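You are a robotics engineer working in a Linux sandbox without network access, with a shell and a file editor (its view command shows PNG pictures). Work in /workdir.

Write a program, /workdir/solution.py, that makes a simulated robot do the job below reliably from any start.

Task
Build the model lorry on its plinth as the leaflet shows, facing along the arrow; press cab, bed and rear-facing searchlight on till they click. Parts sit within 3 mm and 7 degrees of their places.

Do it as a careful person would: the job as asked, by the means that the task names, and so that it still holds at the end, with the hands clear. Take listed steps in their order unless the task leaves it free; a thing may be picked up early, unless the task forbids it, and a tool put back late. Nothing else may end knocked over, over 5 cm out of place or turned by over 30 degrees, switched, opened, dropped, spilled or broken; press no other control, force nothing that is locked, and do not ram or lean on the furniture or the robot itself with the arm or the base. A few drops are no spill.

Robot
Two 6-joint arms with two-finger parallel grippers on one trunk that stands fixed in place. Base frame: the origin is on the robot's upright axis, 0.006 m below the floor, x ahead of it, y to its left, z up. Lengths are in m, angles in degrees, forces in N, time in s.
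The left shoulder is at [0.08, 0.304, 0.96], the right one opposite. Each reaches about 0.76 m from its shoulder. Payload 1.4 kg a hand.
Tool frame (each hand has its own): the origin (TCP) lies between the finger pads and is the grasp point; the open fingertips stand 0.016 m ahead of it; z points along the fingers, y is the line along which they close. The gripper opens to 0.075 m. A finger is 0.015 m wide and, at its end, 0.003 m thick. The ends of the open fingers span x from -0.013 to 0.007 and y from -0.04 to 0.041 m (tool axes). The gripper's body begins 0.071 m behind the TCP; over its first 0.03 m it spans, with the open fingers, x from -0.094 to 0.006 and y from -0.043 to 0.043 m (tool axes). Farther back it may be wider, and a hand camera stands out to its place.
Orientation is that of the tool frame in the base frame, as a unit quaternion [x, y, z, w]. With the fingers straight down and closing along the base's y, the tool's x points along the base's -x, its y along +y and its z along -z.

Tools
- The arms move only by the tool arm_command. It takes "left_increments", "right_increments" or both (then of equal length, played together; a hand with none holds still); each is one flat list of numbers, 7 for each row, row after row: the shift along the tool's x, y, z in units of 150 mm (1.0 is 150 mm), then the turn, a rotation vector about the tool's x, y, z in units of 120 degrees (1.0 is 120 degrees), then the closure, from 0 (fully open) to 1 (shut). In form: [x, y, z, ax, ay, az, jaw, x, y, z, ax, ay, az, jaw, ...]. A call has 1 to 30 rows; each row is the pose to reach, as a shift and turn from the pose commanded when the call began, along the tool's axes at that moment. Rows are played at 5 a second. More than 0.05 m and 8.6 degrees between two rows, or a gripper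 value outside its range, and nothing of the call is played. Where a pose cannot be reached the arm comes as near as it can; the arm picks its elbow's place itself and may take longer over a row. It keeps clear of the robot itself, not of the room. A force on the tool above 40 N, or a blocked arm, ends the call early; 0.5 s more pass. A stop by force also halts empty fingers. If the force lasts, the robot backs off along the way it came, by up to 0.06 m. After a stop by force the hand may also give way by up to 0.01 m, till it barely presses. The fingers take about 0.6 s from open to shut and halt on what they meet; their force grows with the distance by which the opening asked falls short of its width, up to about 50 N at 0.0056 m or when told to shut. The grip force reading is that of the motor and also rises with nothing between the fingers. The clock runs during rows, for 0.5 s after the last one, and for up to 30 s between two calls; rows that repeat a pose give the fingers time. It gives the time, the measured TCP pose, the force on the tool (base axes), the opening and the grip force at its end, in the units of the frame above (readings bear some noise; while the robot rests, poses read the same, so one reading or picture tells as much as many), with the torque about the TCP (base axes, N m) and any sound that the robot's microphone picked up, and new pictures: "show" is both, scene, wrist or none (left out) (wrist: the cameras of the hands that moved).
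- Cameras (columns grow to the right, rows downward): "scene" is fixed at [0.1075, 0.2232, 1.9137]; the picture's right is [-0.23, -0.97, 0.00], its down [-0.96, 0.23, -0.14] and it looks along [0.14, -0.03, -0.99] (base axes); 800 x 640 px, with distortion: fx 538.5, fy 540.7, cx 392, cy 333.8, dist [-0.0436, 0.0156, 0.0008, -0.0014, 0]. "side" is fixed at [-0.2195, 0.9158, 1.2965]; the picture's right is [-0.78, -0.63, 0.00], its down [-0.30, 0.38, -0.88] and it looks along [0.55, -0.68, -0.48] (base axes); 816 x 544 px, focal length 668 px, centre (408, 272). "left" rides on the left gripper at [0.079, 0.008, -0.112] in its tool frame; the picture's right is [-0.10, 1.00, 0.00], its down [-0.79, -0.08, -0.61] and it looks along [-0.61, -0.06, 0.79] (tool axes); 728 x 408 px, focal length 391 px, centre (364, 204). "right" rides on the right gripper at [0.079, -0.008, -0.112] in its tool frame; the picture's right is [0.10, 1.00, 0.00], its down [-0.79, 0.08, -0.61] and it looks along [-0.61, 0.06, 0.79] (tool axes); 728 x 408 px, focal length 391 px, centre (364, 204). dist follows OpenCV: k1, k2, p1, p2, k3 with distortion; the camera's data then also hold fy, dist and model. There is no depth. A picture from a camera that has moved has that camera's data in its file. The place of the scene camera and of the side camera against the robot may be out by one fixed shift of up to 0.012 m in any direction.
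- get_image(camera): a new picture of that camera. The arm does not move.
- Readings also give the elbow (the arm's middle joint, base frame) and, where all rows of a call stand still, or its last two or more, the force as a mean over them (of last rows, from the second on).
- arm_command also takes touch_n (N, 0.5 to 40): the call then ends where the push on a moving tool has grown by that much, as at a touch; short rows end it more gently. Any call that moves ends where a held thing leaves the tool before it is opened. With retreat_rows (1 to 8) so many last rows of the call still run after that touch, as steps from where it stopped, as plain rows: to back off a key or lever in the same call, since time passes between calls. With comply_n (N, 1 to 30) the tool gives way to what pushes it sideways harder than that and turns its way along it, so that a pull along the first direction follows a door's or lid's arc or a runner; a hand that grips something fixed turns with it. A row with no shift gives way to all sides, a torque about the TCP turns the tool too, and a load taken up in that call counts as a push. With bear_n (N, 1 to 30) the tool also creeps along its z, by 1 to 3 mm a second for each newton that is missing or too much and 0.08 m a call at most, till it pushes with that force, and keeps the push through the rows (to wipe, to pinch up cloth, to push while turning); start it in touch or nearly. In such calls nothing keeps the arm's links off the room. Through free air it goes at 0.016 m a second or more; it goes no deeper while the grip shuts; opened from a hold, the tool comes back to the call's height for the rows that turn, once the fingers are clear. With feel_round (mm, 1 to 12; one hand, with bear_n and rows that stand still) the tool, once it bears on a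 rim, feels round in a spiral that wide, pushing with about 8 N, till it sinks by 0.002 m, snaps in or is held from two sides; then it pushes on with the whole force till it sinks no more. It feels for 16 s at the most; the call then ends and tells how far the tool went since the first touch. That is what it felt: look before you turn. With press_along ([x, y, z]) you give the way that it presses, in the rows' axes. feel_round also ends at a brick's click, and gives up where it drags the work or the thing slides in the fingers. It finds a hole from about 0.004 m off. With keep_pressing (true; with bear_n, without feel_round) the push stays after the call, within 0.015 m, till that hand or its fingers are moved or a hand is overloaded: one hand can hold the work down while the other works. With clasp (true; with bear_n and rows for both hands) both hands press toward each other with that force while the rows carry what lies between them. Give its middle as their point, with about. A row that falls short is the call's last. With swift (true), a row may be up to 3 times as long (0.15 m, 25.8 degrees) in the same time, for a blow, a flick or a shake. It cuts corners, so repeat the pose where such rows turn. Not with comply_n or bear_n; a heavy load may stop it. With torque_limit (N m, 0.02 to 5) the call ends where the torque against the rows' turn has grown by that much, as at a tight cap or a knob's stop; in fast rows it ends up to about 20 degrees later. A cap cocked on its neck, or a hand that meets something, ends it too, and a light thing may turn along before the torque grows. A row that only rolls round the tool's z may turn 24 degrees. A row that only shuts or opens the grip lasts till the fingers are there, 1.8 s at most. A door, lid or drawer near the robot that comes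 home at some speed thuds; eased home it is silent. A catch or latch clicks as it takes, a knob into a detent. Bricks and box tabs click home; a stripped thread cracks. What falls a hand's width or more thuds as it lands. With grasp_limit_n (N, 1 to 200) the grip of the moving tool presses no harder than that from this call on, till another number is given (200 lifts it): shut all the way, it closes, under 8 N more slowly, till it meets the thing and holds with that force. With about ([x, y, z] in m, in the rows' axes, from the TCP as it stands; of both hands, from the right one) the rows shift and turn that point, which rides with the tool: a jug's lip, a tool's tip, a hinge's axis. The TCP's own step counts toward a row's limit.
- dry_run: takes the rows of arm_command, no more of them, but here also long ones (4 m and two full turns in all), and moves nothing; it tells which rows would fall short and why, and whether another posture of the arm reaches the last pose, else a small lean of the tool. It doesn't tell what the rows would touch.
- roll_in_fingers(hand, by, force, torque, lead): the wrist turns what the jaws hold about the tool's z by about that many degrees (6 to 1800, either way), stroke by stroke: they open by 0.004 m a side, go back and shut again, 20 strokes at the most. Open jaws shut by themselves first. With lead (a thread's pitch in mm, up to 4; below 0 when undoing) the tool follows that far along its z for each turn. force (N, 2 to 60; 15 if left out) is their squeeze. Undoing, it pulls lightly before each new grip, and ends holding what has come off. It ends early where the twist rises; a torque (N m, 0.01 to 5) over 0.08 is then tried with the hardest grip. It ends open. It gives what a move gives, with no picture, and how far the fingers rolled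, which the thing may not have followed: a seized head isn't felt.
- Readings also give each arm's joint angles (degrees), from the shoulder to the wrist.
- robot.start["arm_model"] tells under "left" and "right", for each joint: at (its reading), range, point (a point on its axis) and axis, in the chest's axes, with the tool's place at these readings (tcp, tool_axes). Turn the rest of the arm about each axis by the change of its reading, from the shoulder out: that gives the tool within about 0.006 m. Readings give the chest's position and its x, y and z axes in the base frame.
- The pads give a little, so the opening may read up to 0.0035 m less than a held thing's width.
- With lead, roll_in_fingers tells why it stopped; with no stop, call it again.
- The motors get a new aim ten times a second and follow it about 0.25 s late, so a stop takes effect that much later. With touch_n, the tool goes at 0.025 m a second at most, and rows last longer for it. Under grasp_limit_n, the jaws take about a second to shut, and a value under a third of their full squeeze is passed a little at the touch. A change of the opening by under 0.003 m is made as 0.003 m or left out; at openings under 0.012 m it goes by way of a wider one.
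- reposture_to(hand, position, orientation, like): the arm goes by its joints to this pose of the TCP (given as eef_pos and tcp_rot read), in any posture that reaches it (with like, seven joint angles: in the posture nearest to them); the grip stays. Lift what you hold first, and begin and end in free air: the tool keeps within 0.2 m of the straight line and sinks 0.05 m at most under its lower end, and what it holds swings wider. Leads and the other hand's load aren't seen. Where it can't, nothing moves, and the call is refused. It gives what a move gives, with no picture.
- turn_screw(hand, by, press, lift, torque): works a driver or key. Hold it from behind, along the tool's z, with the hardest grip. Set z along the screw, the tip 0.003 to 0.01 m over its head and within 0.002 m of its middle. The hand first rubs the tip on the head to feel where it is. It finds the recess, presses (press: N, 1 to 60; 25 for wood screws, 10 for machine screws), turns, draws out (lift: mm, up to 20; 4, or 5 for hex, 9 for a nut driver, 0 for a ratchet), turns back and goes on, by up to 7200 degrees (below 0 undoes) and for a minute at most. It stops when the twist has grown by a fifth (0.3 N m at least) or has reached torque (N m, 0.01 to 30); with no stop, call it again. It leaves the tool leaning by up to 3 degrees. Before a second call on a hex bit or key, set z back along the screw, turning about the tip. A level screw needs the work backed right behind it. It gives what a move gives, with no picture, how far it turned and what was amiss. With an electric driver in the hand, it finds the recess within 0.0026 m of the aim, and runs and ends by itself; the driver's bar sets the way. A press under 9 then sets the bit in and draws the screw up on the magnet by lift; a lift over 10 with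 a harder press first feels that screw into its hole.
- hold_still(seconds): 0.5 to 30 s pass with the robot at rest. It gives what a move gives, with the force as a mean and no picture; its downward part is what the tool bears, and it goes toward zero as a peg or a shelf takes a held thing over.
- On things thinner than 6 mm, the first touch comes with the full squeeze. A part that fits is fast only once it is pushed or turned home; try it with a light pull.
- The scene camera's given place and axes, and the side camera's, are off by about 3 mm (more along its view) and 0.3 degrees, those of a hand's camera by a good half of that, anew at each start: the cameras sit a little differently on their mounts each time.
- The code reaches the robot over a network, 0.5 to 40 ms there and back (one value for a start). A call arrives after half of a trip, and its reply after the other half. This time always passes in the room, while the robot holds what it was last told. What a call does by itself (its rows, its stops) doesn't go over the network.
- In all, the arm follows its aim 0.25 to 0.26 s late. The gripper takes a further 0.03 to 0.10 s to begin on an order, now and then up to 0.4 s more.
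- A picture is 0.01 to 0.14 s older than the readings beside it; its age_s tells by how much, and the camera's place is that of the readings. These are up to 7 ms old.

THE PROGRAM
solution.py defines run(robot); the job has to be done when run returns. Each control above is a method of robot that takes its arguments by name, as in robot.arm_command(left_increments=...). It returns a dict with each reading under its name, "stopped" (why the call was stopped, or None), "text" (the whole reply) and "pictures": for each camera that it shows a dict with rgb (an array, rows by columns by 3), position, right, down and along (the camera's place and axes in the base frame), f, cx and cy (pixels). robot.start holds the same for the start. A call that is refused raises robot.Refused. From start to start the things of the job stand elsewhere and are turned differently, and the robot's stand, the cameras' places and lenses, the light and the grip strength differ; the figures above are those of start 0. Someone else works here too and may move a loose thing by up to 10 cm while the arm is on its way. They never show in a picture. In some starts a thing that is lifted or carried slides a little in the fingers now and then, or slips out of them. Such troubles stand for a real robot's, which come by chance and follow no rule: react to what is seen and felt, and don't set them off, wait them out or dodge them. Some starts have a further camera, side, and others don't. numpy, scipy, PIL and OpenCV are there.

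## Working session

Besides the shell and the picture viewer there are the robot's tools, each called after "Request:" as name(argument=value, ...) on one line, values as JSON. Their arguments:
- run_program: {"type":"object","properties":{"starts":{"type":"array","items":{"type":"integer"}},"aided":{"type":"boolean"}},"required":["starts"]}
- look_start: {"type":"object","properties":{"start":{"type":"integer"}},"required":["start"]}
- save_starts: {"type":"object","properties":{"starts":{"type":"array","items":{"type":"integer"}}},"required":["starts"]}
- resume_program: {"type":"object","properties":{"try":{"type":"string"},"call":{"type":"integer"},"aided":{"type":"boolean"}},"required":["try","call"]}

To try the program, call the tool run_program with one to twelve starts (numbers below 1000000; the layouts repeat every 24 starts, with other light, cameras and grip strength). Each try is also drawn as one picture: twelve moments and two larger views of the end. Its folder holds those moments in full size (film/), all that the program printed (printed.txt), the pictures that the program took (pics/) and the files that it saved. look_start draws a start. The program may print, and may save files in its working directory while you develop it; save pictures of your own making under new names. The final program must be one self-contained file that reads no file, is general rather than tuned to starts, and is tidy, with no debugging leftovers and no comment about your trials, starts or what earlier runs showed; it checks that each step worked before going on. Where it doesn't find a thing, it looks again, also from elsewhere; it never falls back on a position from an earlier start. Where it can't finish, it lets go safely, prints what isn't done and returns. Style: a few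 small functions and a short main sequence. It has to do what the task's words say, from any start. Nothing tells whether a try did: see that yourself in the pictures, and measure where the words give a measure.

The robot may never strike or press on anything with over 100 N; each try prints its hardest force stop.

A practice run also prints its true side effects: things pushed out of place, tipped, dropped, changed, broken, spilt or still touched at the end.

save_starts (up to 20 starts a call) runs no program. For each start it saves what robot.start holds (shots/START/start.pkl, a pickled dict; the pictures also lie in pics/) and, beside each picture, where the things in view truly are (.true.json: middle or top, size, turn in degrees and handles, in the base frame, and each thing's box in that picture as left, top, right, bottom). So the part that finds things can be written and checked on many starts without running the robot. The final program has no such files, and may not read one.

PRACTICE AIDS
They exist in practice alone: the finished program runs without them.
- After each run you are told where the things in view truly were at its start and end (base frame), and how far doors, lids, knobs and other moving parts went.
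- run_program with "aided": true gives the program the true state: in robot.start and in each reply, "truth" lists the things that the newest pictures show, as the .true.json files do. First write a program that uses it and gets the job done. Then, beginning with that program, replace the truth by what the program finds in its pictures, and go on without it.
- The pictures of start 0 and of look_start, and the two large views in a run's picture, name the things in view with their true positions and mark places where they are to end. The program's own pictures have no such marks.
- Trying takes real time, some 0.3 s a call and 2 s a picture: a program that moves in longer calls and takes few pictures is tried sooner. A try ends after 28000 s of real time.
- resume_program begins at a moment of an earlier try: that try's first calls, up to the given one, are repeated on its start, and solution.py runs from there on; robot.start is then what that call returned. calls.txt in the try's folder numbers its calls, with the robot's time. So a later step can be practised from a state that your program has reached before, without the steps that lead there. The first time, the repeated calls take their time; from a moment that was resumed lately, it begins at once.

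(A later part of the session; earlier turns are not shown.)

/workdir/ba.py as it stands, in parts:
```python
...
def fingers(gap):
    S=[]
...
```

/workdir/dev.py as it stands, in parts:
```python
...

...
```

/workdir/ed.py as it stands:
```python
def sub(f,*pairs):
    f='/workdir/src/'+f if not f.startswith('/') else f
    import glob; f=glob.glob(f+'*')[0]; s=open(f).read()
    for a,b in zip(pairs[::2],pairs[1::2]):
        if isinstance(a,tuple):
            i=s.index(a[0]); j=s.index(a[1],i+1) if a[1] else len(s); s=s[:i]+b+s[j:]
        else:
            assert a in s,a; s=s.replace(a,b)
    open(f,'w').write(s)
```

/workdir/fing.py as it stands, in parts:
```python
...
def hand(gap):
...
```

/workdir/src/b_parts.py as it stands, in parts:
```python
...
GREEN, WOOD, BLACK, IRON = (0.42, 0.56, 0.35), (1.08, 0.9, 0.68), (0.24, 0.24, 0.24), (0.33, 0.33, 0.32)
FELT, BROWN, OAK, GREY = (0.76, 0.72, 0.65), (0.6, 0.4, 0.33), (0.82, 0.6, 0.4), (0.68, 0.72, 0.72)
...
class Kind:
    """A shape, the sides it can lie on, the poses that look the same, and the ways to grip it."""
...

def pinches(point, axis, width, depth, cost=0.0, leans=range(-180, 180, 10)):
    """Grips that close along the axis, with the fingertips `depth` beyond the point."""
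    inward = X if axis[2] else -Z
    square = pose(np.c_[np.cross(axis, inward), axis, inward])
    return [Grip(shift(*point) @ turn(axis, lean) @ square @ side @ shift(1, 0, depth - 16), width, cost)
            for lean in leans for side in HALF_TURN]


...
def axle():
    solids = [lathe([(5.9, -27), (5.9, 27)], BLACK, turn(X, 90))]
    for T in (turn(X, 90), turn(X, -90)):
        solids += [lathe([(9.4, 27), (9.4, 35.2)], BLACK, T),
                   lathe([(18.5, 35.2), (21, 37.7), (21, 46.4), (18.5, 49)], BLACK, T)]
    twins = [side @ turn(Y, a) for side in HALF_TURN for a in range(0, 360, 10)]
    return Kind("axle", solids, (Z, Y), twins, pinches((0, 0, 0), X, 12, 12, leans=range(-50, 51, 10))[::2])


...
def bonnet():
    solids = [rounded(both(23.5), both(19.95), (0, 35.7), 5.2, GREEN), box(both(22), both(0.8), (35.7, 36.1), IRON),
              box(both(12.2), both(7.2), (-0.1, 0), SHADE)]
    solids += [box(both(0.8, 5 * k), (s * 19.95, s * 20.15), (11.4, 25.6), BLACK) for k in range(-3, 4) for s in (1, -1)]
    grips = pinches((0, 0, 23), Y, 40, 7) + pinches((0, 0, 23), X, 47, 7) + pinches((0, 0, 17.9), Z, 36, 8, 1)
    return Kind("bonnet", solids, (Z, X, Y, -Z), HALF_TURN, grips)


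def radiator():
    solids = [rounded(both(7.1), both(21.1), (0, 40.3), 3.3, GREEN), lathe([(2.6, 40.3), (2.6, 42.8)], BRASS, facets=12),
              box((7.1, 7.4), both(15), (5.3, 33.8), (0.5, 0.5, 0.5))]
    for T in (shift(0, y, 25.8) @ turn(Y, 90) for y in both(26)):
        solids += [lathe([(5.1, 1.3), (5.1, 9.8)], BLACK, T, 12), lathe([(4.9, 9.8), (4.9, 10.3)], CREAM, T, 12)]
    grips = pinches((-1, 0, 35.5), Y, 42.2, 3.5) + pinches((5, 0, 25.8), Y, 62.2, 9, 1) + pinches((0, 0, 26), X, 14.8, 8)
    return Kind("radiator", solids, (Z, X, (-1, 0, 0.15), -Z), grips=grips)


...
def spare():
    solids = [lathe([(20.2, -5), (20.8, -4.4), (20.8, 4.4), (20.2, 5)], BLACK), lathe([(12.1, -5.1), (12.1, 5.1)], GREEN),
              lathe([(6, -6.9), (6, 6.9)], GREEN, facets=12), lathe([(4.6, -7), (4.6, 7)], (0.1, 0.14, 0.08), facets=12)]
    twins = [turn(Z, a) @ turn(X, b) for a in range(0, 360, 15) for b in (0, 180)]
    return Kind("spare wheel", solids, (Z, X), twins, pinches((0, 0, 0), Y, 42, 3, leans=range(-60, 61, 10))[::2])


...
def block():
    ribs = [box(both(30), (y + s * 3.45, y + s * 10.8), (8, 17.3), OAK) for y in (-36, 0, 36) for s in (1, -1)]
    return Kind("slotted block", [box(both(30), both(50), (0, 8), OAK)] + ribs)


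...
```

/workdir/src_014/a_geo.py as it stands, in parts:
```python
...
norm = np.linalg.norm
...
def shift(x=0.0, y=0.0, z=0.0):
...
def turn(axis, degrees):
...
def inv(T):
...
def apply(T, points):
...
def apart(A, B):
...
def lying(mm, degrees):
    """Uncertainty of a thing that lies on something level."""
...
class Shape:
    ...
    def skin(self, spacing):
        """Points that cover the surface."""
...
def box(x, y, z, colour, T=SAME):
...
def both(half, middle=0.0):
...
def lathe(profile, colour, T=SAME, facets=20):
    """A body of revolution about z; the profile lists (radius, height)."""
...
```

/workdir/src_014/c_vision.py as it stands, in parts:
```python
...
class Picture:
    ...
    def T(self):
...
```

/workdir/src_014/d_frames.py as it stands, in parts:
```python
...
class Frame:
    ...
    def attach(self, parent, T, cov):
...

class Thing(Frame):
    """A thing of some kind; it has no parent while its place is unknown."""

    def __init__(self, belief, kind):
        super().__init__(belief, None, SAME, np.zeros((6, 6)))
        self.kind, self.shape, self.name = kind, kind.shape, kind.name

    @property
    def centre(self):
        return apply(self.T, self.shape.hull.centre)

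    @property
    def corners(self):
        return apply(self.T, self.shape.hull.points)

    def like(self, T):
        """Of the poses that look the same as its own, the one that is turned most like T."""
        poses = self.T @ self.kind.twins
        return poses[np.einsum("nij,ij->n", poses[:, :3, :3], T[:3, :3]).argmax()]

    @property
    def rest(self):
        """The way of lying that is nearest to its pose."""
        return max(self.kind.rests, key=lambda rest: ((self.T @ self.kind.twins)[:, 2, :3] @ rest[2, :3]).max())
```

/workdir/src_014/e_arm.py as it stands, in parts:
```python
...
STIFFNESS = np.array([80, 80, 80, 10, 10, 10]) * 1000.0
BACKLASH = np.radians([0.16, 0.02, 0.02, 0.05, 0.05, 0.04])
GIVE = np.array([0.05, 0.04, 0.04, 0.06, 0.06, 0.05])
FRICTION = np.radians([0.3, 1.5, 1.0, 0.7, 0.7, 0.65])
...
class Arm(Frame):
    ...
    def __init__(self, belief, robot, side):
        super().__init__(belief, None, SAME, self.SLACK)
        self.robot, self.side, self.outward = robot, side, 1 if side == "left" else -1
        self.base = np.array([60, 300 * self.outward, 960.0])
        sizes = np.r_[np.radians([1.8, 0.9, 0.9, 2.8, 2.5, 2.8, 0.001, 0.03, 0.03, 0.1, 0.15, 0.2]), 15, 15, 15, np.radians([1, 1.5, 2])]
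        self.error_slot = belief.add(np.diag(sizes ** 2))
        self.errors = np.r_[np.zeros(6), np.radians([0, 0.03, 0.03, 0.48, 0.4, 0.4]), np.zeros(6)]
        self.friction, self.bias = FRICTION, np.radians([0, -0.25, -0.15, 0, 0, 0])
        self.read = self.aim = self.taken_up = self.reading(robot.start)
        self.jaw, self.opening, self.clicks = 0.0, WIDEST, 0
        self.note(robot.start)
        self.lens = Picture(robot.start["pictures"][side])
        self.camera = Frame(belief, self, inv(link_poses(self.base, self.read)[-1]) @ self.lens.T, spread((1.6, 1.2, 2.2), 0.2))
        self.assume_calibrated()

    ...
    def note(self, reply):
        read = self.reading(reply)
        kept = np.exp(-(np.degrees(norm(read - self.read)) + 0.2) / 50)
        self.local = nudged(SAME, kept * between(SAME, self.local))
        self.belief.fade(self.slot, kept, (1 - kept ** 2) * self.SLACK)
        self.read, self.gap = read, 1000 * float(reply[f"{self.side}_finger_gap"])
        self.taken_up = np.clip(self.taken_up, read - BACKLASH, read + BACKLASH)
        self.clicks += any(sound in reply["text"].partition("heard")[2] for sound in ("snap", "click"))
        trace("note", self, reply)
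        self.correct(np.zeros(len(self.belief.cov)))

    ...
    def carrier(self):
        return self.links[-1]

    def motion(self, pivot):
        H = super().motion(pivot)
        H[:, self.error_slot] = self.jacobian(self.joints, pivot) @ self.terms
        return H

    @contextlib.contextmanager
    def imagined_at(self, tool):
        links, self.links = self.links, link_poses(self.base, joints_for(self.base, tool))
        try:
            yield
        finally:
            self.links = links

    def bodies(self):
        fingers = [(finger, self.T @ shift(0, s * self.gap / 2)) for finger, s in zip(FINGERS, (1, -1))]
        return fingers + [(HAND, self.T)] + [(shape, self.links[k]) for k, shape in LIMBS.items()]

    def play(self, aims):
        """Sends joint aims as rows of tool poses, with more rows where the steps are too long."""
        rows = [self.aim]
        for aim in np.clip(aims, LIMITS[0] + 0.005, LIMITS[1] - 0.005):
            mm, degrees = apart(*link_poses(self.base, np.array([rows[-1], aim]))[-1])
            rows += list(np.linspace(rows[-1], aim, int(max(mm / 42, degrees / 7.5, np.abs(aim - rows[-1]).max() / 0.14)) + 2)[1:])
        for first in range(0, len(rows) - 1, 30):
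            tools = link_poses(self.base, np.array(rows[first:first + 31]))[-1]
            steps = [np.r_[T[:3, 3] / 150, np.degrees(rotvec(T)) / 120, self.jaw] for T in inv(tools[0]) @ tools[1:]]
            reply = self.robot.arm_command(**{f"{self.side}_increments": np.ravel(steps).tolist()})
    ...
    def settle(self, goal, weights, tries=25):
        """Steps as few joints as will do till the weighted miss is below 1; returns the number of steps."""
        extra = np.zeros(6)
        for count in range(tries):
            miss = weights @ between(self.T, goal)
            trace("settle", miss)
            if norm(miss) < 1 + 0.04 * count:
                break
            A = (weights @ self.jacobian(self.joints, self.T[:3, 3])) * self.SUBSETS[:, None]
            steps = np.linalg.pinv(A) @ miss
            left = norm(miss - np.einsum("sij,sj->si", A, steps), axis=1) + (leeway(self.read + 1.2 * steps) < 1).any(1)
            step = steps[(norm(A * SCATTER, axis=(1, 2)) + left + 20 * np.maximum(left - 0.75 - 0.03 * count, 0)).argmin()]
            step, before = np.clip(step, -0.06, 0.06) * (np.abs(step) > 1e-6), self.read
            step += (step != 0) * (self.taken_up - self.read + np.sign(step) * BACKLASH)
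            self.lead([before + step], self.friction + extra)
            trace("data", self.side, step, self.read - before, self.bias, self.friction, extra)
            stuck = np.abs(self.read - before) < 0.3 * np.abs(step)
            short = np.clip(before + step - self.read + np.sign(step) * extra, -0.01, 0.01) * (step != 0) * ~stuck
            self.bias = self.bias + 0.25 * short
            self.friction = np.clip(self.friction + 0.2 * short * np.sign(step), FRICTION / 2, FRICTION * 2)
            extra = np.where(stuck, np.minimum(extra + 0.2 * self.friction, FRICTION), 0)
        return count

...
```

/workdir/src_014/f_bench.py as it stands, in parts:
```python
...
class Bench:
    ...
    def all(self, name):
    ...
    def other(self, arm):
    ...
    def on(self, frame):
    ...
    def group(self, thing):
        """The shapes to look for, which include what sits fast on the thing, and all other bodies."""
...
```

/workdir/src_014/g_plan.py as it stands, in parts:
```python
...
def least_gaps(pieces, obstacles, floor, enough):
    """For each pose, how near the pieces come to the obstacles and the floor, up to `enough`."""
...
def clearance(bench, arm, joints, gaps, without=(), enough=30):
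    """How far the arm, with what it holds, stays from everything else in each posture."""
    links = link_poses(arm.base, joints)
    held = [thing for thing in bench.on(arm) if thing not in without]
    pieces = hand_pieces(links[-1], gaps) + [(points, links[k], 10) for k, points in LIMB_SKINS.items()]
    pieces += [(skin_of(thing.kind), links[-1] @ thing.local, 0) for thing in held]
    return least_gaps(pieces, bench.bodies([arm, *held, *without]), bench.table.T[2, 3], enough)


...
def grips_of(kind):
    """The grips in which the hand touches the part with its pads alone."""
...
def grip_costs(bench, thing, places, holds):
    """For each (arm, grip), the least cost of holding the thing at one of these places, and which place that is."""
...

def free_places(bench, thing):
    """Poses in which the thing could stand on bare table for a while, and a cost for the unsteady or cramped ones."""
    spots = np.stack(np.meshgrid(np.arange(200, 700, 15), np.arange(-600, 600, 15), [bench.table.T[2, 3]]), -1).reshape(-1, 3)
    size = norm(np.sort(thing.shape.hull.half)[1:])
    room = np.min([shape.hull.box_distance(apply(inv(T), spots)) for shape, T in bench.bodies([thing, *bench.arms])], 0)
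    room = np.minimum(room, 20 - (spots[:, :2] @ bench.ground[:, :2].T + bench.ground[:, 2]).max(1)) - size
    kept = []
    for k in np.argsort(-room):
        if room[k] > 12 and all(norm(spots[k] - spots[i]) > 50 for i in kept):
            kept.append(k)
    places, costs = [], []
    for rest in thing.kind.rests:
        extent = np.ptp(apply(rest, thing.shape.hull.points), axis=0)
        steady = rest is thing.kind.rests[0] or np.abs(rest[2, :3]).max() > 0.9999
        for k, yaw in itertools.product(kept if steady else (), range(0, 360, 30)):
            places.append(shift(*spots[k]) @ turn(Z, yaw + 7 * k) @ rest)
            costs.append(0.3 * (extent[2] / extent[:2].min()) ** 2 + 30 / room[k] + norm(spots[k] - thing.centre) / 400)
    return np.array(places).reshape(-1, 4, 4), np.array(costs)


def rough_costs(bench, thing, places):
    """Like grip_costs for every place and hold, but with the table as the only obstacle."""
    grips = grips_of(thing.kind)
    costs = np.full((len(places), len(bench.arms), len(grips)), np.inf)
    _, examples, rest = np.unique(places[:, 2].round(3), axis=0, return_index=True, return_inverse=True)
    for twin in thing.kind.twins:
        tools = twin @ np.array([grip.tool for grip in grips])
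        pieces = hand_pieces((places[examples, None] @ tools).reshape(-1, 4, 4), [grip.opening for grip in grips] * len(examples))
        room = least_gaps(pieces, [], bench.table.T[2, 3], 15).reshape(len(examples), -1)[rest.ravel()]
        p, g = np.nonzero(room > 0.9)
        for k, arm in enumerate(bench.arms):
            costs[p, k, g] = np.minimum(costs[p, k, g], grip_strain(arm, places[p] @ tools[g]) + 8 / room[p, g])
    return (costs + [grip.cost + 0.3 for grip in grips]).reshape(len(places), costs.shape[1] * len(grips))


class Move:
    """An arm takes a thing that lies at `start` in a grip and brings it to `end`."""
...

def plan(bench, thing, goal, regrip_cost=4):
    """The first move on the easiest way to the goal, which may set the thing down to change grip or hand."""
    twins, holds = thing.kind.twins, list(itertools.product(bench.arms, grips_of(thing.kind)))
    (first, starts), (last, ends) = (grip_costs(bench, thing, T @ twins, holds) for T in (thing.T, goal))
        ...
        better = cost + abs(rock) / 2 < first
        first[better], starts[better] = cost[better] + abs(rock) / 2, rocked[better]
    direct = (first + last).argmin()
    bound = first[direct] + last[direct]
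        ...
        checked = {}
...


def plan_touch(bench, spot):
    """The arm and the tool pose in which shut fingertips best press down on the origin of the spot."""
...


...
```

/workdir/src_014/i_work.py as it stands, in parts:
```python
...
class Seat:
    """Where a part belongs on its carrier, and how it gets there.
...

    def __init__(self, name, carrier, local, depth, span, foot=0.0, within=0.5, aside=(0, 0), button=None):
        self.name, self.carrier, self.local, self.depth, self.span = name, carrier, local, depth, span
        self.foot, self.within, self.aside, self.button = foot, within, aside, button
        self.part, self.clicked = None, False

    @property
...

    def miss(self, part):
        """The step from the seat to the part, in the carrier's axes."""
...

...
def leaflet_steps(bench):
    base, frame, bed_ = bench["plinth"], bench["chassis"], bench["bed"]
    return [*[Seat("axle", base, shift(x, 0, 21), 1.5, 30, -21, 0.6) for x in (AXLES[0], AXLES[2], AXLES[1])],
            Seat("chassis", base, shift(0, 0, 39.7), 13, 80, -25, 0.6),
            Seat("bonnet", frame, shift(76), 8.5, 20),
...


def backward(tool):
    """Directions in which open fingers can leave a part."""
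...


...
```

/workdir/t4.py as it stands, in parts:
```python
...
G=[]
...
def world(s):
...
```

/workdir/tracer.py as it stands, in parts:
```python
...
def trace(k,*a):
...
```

View /workdir/v/a.png

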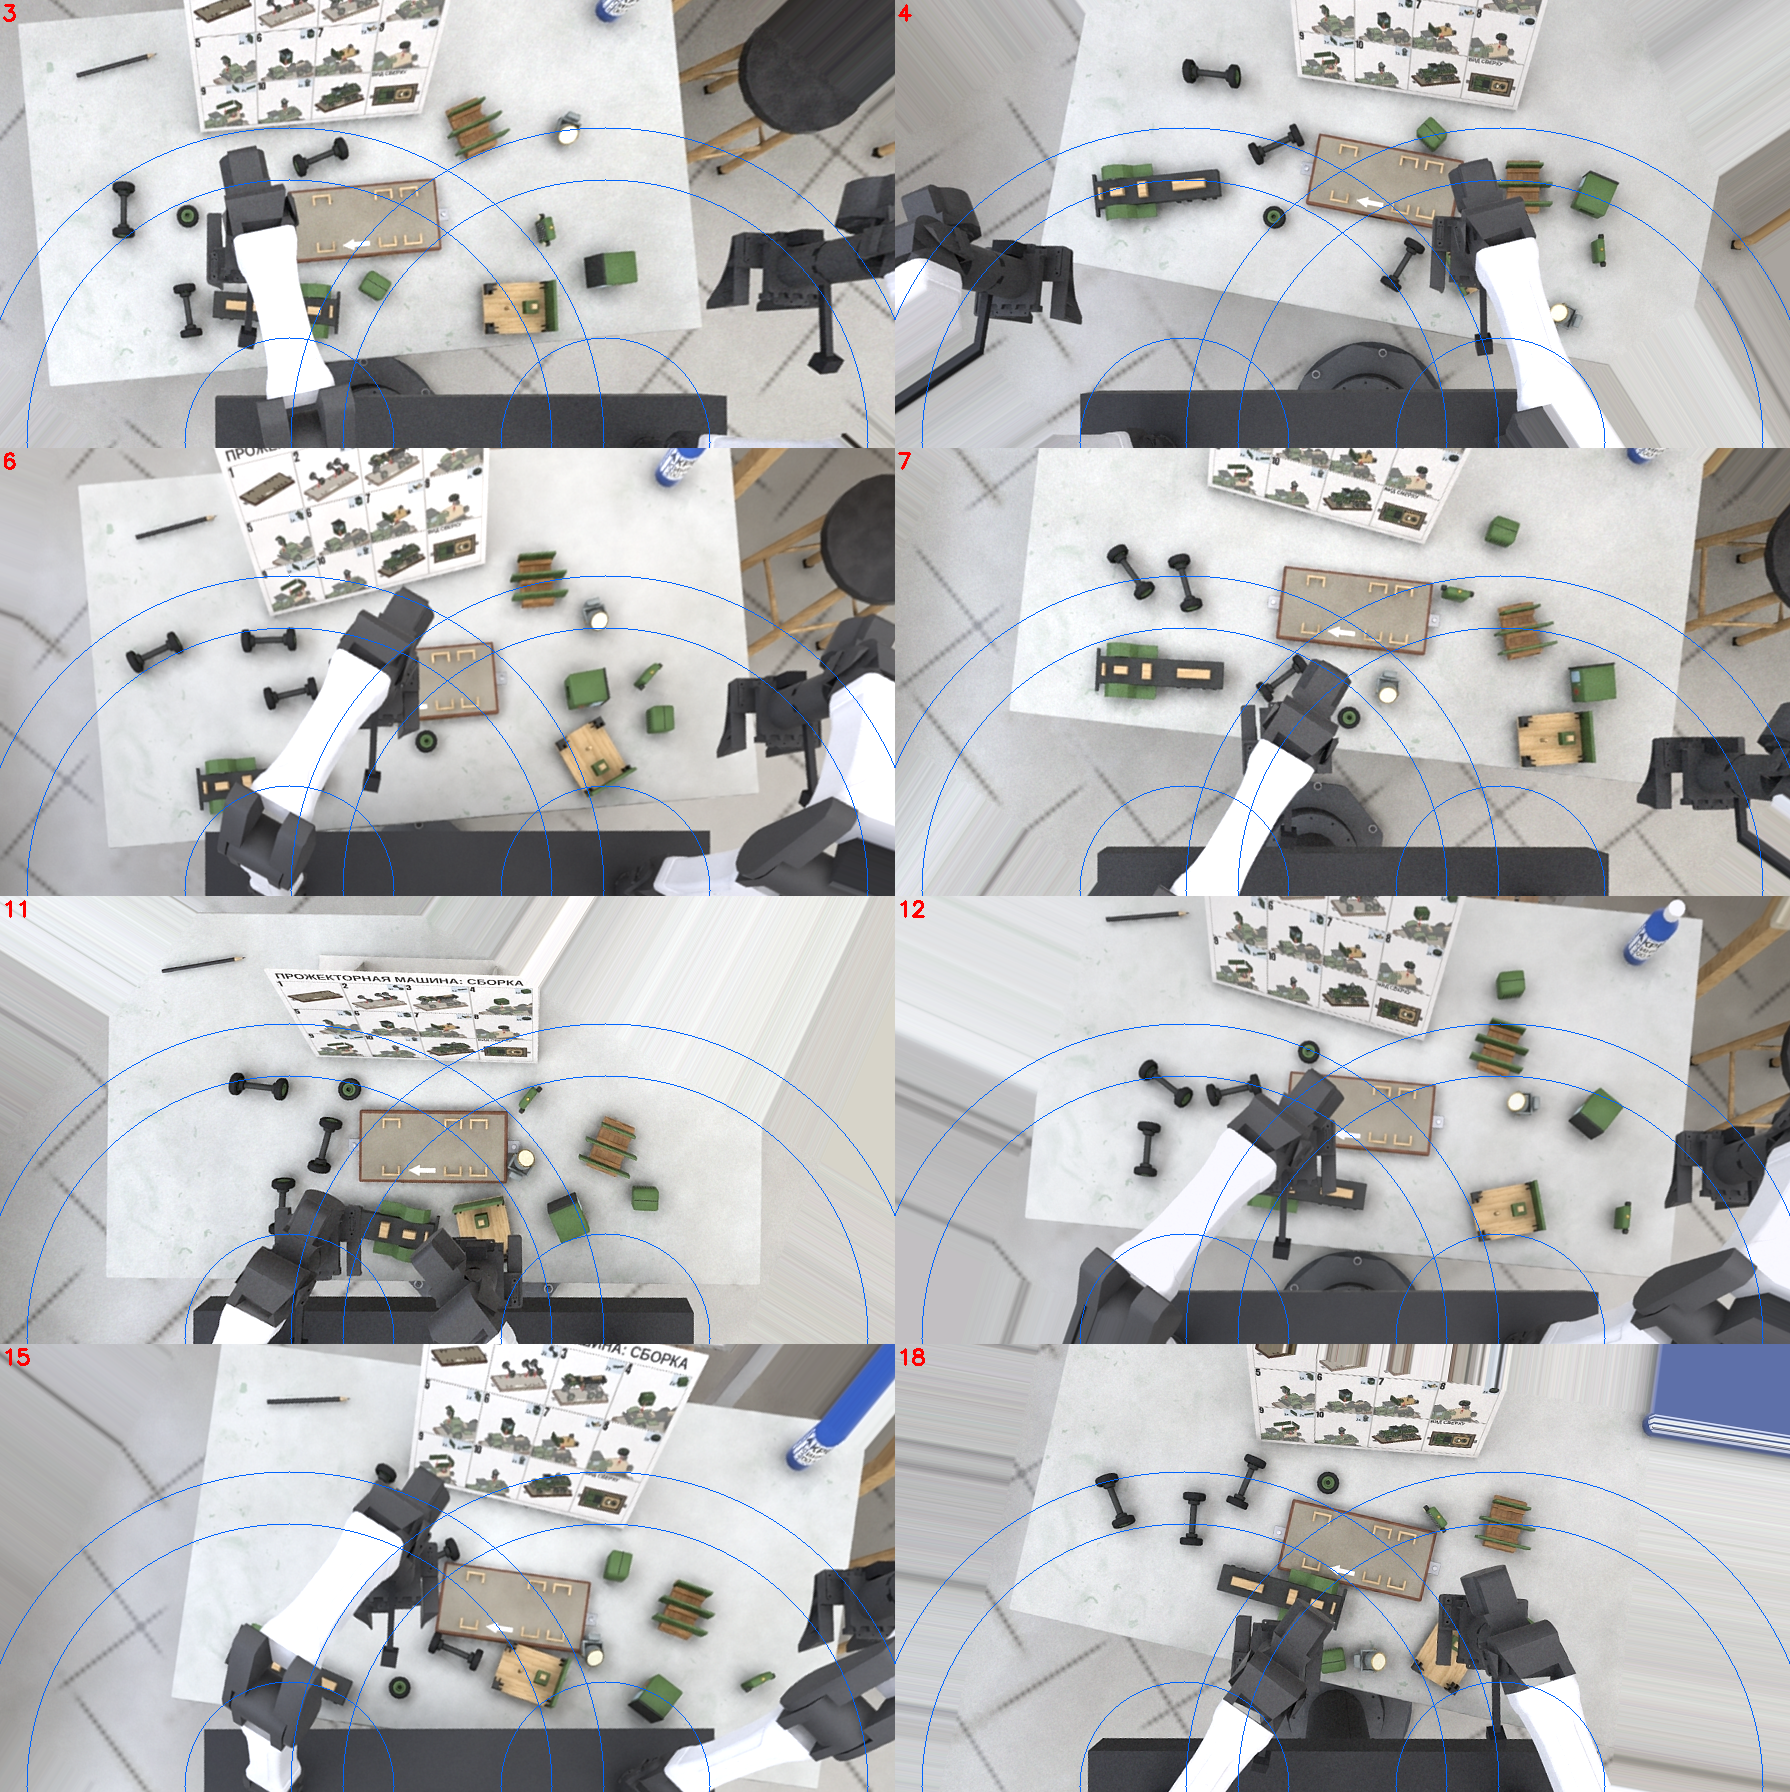

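```bash
cd /workdir && python3 - <<'E'
from ed import sub
sub('b_','''        solids += [lathe([(9.4, 27), (9.4, 35.2)], BLACK, T),
                   lathe(''','''        solids += [lathe([(9.4, 27), (9.4, 35.2)], BLACK, T), lathe(''',
"leans=range(-180, 180, 10)):","leans=np.arange(-180, 180, 7.5)):",
"pinches((0, 0, 17.9), Z, 36, 8, 1)","pinches((0, 0, 17.9), Z, 36, 8, 1)\n    grips += pinches((0, 0, 27), Y, 40, 3, 2, range(-52, 53, 4)) + pinches((0, 0, 27), X, 47, 3, 2, range(-52, 53, 4))",
"pinches((0, 0, 26), X, 14.8, 8)","pinches((0, 0, 26), X, 14.8, 8)\n    grips += [grip for y in both(27) for grip in pinches((5.6, y, 25.8), X, 9, 3, 9)]",
"pinches((0, 0, 0), Y, 42, 3, leans=range(-60, 61, 10))[::2])","grips[::2])",
'''    return Kind("spare wheel"''','''    grips = pinches((0, 0, 0), Y, 42, 3, 0, range(-60, 61, 10)) + pinches((0, 0, 2), Y, 42, 1, 2, range(-60, 61, 4))
    return Kind("spare wheel"''',
"for a in range(0, 360, 15) for b in (0, 180)]","for a in range(0, 360, 12) for b in (0, 180)]",
'''    return Kind("slotted block", [box(both(30), both(50), (0, 8), OAK)] + ribs)''',
'''    grips = pinches((0, 0, 11), X, 60, 6) + [grip for y in both(45.5) for grip in pinches((0, y, 8.5), X, 60, 2.5, 1)]
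    return Kind("slotted block", [box(both(30), both(50), (0, 8), OAK)] + ribs, grips=grips)''')
sub('e_',"[1.8, 0.9, 0.9, 2.8","[4, 0.9, 0.9, 2.8","np.radians([1, 1.5, 2])","np.radians([1, 1.5, 4.5])","BACKLASH = np.radians([0.16,","BACKLASH = np.radians([0.14,",
"        self.read, self.gap = read,","        coasted = np.abs(read - self.read) > 0.08\n        self.read, self.gap = read,",
"np.clip(self.taken_up, read - BACKLASH, read + BACKLASH)","np.where(coasted, read, np.clip(self.taken_up, read - BACKLASH, read + BACKLASH))",
"self.bias = self.bias + 0.25 * short","self.bias = np.clip(self.bias + 0.25 * short, -0.6 * FRICTION, 0.6 * FRICTION)")
sub('g_',("def free_places","def rough_costs"),'''def free_places(bench, thing):
    """Poses in which the thing could stand on bare table for a while, and a cost for the unsteady or cramped ones."""
    random, rests = np.random.default_rng(0), []
    for rest in thing.kind.rests:
        extent = np.ptp(apply(rest, thing.shape.hull.points), axis=0)
        if extent[2] < 4 * extent[:2].min() and (rest is thing.kind.rests[0] or np.abs(rest[2, :3]).max() > 0.9999):
            rests.append((rest, 0.3 * (extent[2] / extent[:2].min()) ** 2))
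    spots = random.uniform((200, -600, 0), (680, 600, 360), (6000, 3))
    places = np.array([shift(x, y, bench.table.T[2, 3]) @ turn(Z, yaw) @ rest for (x, y, yaw), (rest, _) in zip(spots, itertools.cycle(rests))])
    costs, (members, _) = np.resize([cost for _, cost in rests], len(places)), bench.group(thing)
    points = np.concatenate([apply(local, shape.skin(25)) for shape, local in members])
    beyond = (bench.ground @ places[:, [0, 1, 3]] @ np.c_[points, np.ones(len(points))].T).max((1, 2))
    room = least_gaps([(points, places, 0)], bench.bodies([thing, *bench.on(thing), *bench.arms]), -np.inf, 60)
    free = np.nonzero((room > 16) & (beyond < 10))[0][:max(300, 250000 // len(thing.kind.twins) // len(grips_of(thing.kind)))]
    return places[free], costs[free] + 30 / room[free] + norm(places[free, :3, 3] - thing.centre, axis=1) / 400


''',
"    held = [thing for thing in bench.on(arm) if thing not in without]\n","    held = [each for thing in bench.on(arm) if thing not in without for each in (thing, *bench.on(thing))]\n",
"links[-1] @ thing.local, 0) for thing in held]","links[-1] @ inv(arm.T) @ thing.T, 0) for thing in held]",
("def plan(bench","    direct = "),'''def holds_of(bench, thing):
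    return list(itertools.product(bench.arms, grips_of(thing.kind)))


def pick_costs(bench, thing):
    """Like grip_costs where the thing is now; a board can rock in its slot to suit the fingers."""
    twins, holds = thing.kind.twins, holds_of(bench, thing)
    costs, starts = grip_costs(bench, thing, thing.T @ twins, holds)
    for rock in (-12, -8, -4, 4, 8, 12) if thing.parent is bench["slotted block"] else ():
        cost, rocked = grip_costs(bench, thing, thing.T @ shift(0, 0, -9) @ turn(X, rock) @ shift(0, 0, 9) @ twins, holds)
        better = cost + abs(rock) / 2 < costs
        costs[better], starts[better] = cost[better] + abs(rock) / 2, rocked[better]
    return costs, starts


def plan(bench, thing, goal, regrip_cost=4):
    """The first move on the easiest way to the goal, which may set the thing down to change grip or hand."""
    twins, holds = thing.kind.twins, holds_of(bench, thing)
    (first, starts), (last, ends) = pick_costs(bench, thing), grip_costs(bench, thing, goal @ twins, holds)
''',
"def plan_touch",'''def plan_shift(bench, thing, seats):
    """The move to bare table from where the thing, or what it carries, will best go to these seats; None if none helps."""
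    holds, (first, starts), (places, stay) = holds_of(bench, thing), pick_costs(bench, thing), free_places(bench, thing)
    guess = stay + (first + rough_costs(bench, thing, places)).min(1)
    for seat in seats:
        guess += seat.effort(rough_costs(bench, seat.part, places @ inv(thing.T) @ seat.part.T), seat.outlook(bench)[1])
    best = np.inf, None
    for rank, p in enumerate(np.argsort(guess)[:min(np.isfinite(guess).sum(), 150)]):
        if best[0] < guess[p] + rank / 5:
            break
        costs, ends = grip_costs(bench, thing, places[p] @ thing.kind.twins, holds)
        k = (first + costs).argmin()
        with supposing({thing: (bench.table, inv(bench.table.T) @ places[p])}):
            total = first[k] + costs[k] + stay[p] + sum(seat.effort(*seat.outlook(bench)) for seat in seats)
        if total < best[0]:
            best = total, Move(holds[k], starts[k], ends[k], False)
    trace("SHIFT", thing.name, best[0], rank if np.isfinite(guess).any() else None)
    return best[1]


def plan_touch''')
sub('d_','''class Thing(Frame):''','''@contextlib.contextmanager
def supposing(places):
    """For the while, frames have these (parent, local pose) pairs."""
    kept = {frame: (frame.parent, frame.local) for frame in places}
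    try:
        for frame, place in places.items():
            frame.parent, frame.local = place
        yield
    finally:
        for frame, place in kept.items():
            frame.parent, frame.local = place


class Thing(Frame):''')
sub('i_',"        self.part, self.clicked = None, False\n","        self.part, self.clicked, self.earlier = None, False, []\n",
'''    def miss(self, part):''','''    def outlook(self, bench):
        """What each hold will cost at the pick and at the seat, once the parts before this one are on."""
        with supposing({seat.part: (seat.carrier, seat.local) for seat in self.earlier}):
            last = grip_costs(bench, self.part, self.T @ self.part.kind.twins, holds_of(bench, self.part))[0]
            return pick_costs(bench, self.part)[0], last

    def effort(self, first, last):
        """The cost of the easiest way here; a board does not stand by itself for a change of grip."""
        return np.minimum((first + last).min(-1), first.min(-1) + last.min() + (np.inf if "board" in self.name else 10))

    def miss(self, part):''',
"    return [*[Seat(\"axle\"","    seats = [*[Seat(\"axle\"",
("            Seat(\"chassis\"","def backward"),'''             Seat("chassis", base, shift(0, 0, 40.4), 12, 80, -25, 0.7),
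             Seat("bonnet", frame, shift(75.9), 8.1, 20),
             Seat("radiator", frame, shift(107.4), 8.1, 20, aside=1),
             Seat("cab", frame, shift(28.3), 8.1, 20, aside=-1, button=(0, 0, 66)),
             Seat("bed", frame, shift(-58), 8.1, 30, aside=-1, button=(-2, 0, 16.1)),
             Seat("spare wheel", bed_, shift(-18.55, 0, 23.1), 18.4, 3, -7),
             *[Seat("side board", bed_, shift(2.85, y, 30.1), 16, 50, -14, aside=-1) for y in both(40.25)],
             Seat("tail board", bed_, shift(-54, 0, 30.1) @ turn(Z, 90), 16, 33, -14),
             Seat("searchlight", bed_, shift(23.65, 0, 32), 8.3, 12, button=(0, 0, 59))]
    for k, seat in enumerate(seats):
        seat.earlier = seats[:k]
        left = [thing for thing in bench.all(seat.name) if all(thing is not other.part for other in seats)]
        seat.part = min(left, key=lambda thing: norm(thing.centre - apply(base.T, seat.local[:3, 3])))
    return seats


''',"within=0.5, aside=(0, 0)","within=0.55, aside=0")
E
cat > t4b.py <<'E'
from t4 import *
for s in map(int,sys.argv[1:]):
    b=world(s); out=[]; t0=time.time(); seats=leaflet_steps(b); bl=b['slotted block']
    def sh(t,ss):
        m=plan_shift(b,t,ss); out.append('[%s %.0f r%s %s]'%(t.name[:3],G[-1][1],G[-1][2],m and '%d/%d'%apart(t.T,m.end)))
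        if m: t.attach(b.table,m.end,lying(1,1))
    for x in seats[3:]:
        if x.part.parent is b.table and x.outlook(b)[0].min()>pick_costs(b,x.part)[0].min()+6: sh(x.part,[x])
    for x in seats:
        t=x.part; g=x.T
        if x is seats[9] and max(y.effort(*y.outlook(b)) for y in seats[9:12])>21: sh(bl,seats[9:12])
        if t.parent:
          try:
            m=plan(b,t,g); _,c,ch=G[-1]; lean=lambda T:np.degrees(np.arccos(-T[2,2].clip(-1,1))); h=ch[-1][0]
            if c>10: out.append('%s %s%d/%d'%(t.name[:3],''.join(x[0][0].side[0] for x in ch[:1]+ch[1::2]),c,lean((m.end if m.final else grip_costs(b,t,g@t.kind.twins,[h])[1][0])@h[1].tool)+.5)+('*' if h[1].width==9 else ''))
          except Trouble as e: out.append(t.name[:3]+' FAIL%.0f,%.0f'%tuple(c.min() for c in x.outlook(b)))
        t.attach(x.carrier,g,lying(1,1))
    print(s,'%ds'%(time.time()-t0),' '.join(out),flush=True)
E
(python3 t4b.py $(seq 0 11) > o1 2>&1 & python3 t4b.py $(seq 12 23) > o2 2>&1; wait); cat o1 o2
```

```text
0 6s bon rl12/2 rad l10/37 sid l19/9 tai r14/52
1 8s rad ll14/1 cab r12/44
2 5s rad rl15/7 cab rr18/61 spa l10/28 tai r10/11
3 20s cab r10/67 bed rl10/8 [slo 39 r13 352/83] sea rl17/8
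4 5s axl l15/42 cha FAIL2,3 bon r12/36 rad r10/45 cab rr17/60 spa r11/33
5 4s axl l10/20
6 21s rad rl15/0 [slo 37 r16 244/53]
7 6s cha lr17/44 bon r15/54 rad FAIL3,20 cab rr17/59 spa r10/25 sid r16/59 tai r10/32 sea r10/37
8 7s rad rl16/1 sea r12/83
9 5s bed rr13/14 spa l13/34 tai r12/21 sea rr18/44
10 24s cab rr17/60 [slo 29 r15 296/27] sea r10/75
11 6s rad rl15/7 sea FAILinf,2
12 5s bon r15/48 cab rr16/60 spa l11/32 tai r15/0
13 5s cab rr29/60 sea r10/68
14 7s bon rl13/8 rad rl15/0 sid r12/50 sid r10/40 tai r12/40 sea rl17/0
15 6s cab rr16/60 sea FAILinf,2
16 5s rad r10/37 sea rr20/52
17 7s rad rl15/1 sea rr17/45
18 10s [spa 21 r1 269/116] rad rl18/8 sea rr18/44
19 4s axl l11/50 cha r11/51 sea r11/44
20 6s cha lr13/7 cab r10/45 sea rr18/37
21 5s cab rr16/60 sid r10/20 tai r19/31
22 5s rad rl18/23 cab r10/60 sid r11/40 sea r13/38
23 5s tai r15/1
```

```bash
cd /workdir && ls && wc -l src/*
```

```text
an1.py
an10.py
an2.py
an3.py
an4.py
an5.py
an6.py
an7.py
an8.py
an9.py
avg.py
ba.py
ba2.py
base0.py
bm.py
bm1.pkl
bm2.pkl
build.py
cal0.py
cal1.py
cal2.py
cal3.py
cal4.py
cal5.py
cal6.py
cal7.py
crop.py
dev.py
dims.json
dims2.json
ed.py
ex1.py
ex2.py
ex3.py
ex4.py
ex5.py
ex6.py
fing.py
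fp.py
hv.py
ins.py
jd.py
k0.py
k1.py
lay.py
lf.py
lf2.py
lg.py
lv.py
mkbench.py
mont.py
newfit.py
o1
o2
obs1.pkl
obs2.pkl
obs_14_0.pkl
obs_14_1.pkl
obs_14_14.pkl
obs_14_19.pkl
obs_14_2.pkl
obs_14_5.pkl
obs_14_8.pkl
obs_14_9.pkl
ortho.py
ov.py
pics
plot.py
pm.py
pm2.py
rp.py
runs
shots
show.py
sm.py
solution.py
src
src_013
src_014
start0
t1.py
t2.py
t3.py
t4.py
t4b.py
t5.py
t6.py
t7.py
t8.py
t9.py
tracer.py
v
views.py
x1.py
x2.py
zv.py
  209 src/a_geo.py
  157 src/b_parts.py
  307 src/c_vision.py
  100 src/d_frames.py
  268 src/e_arm.py
   97 src/f_bench.py
  281 src/g_plan.py
  103 src/h_look.py
  330 src/i_work.py
   11 src/z_main.py
 1863 total
```

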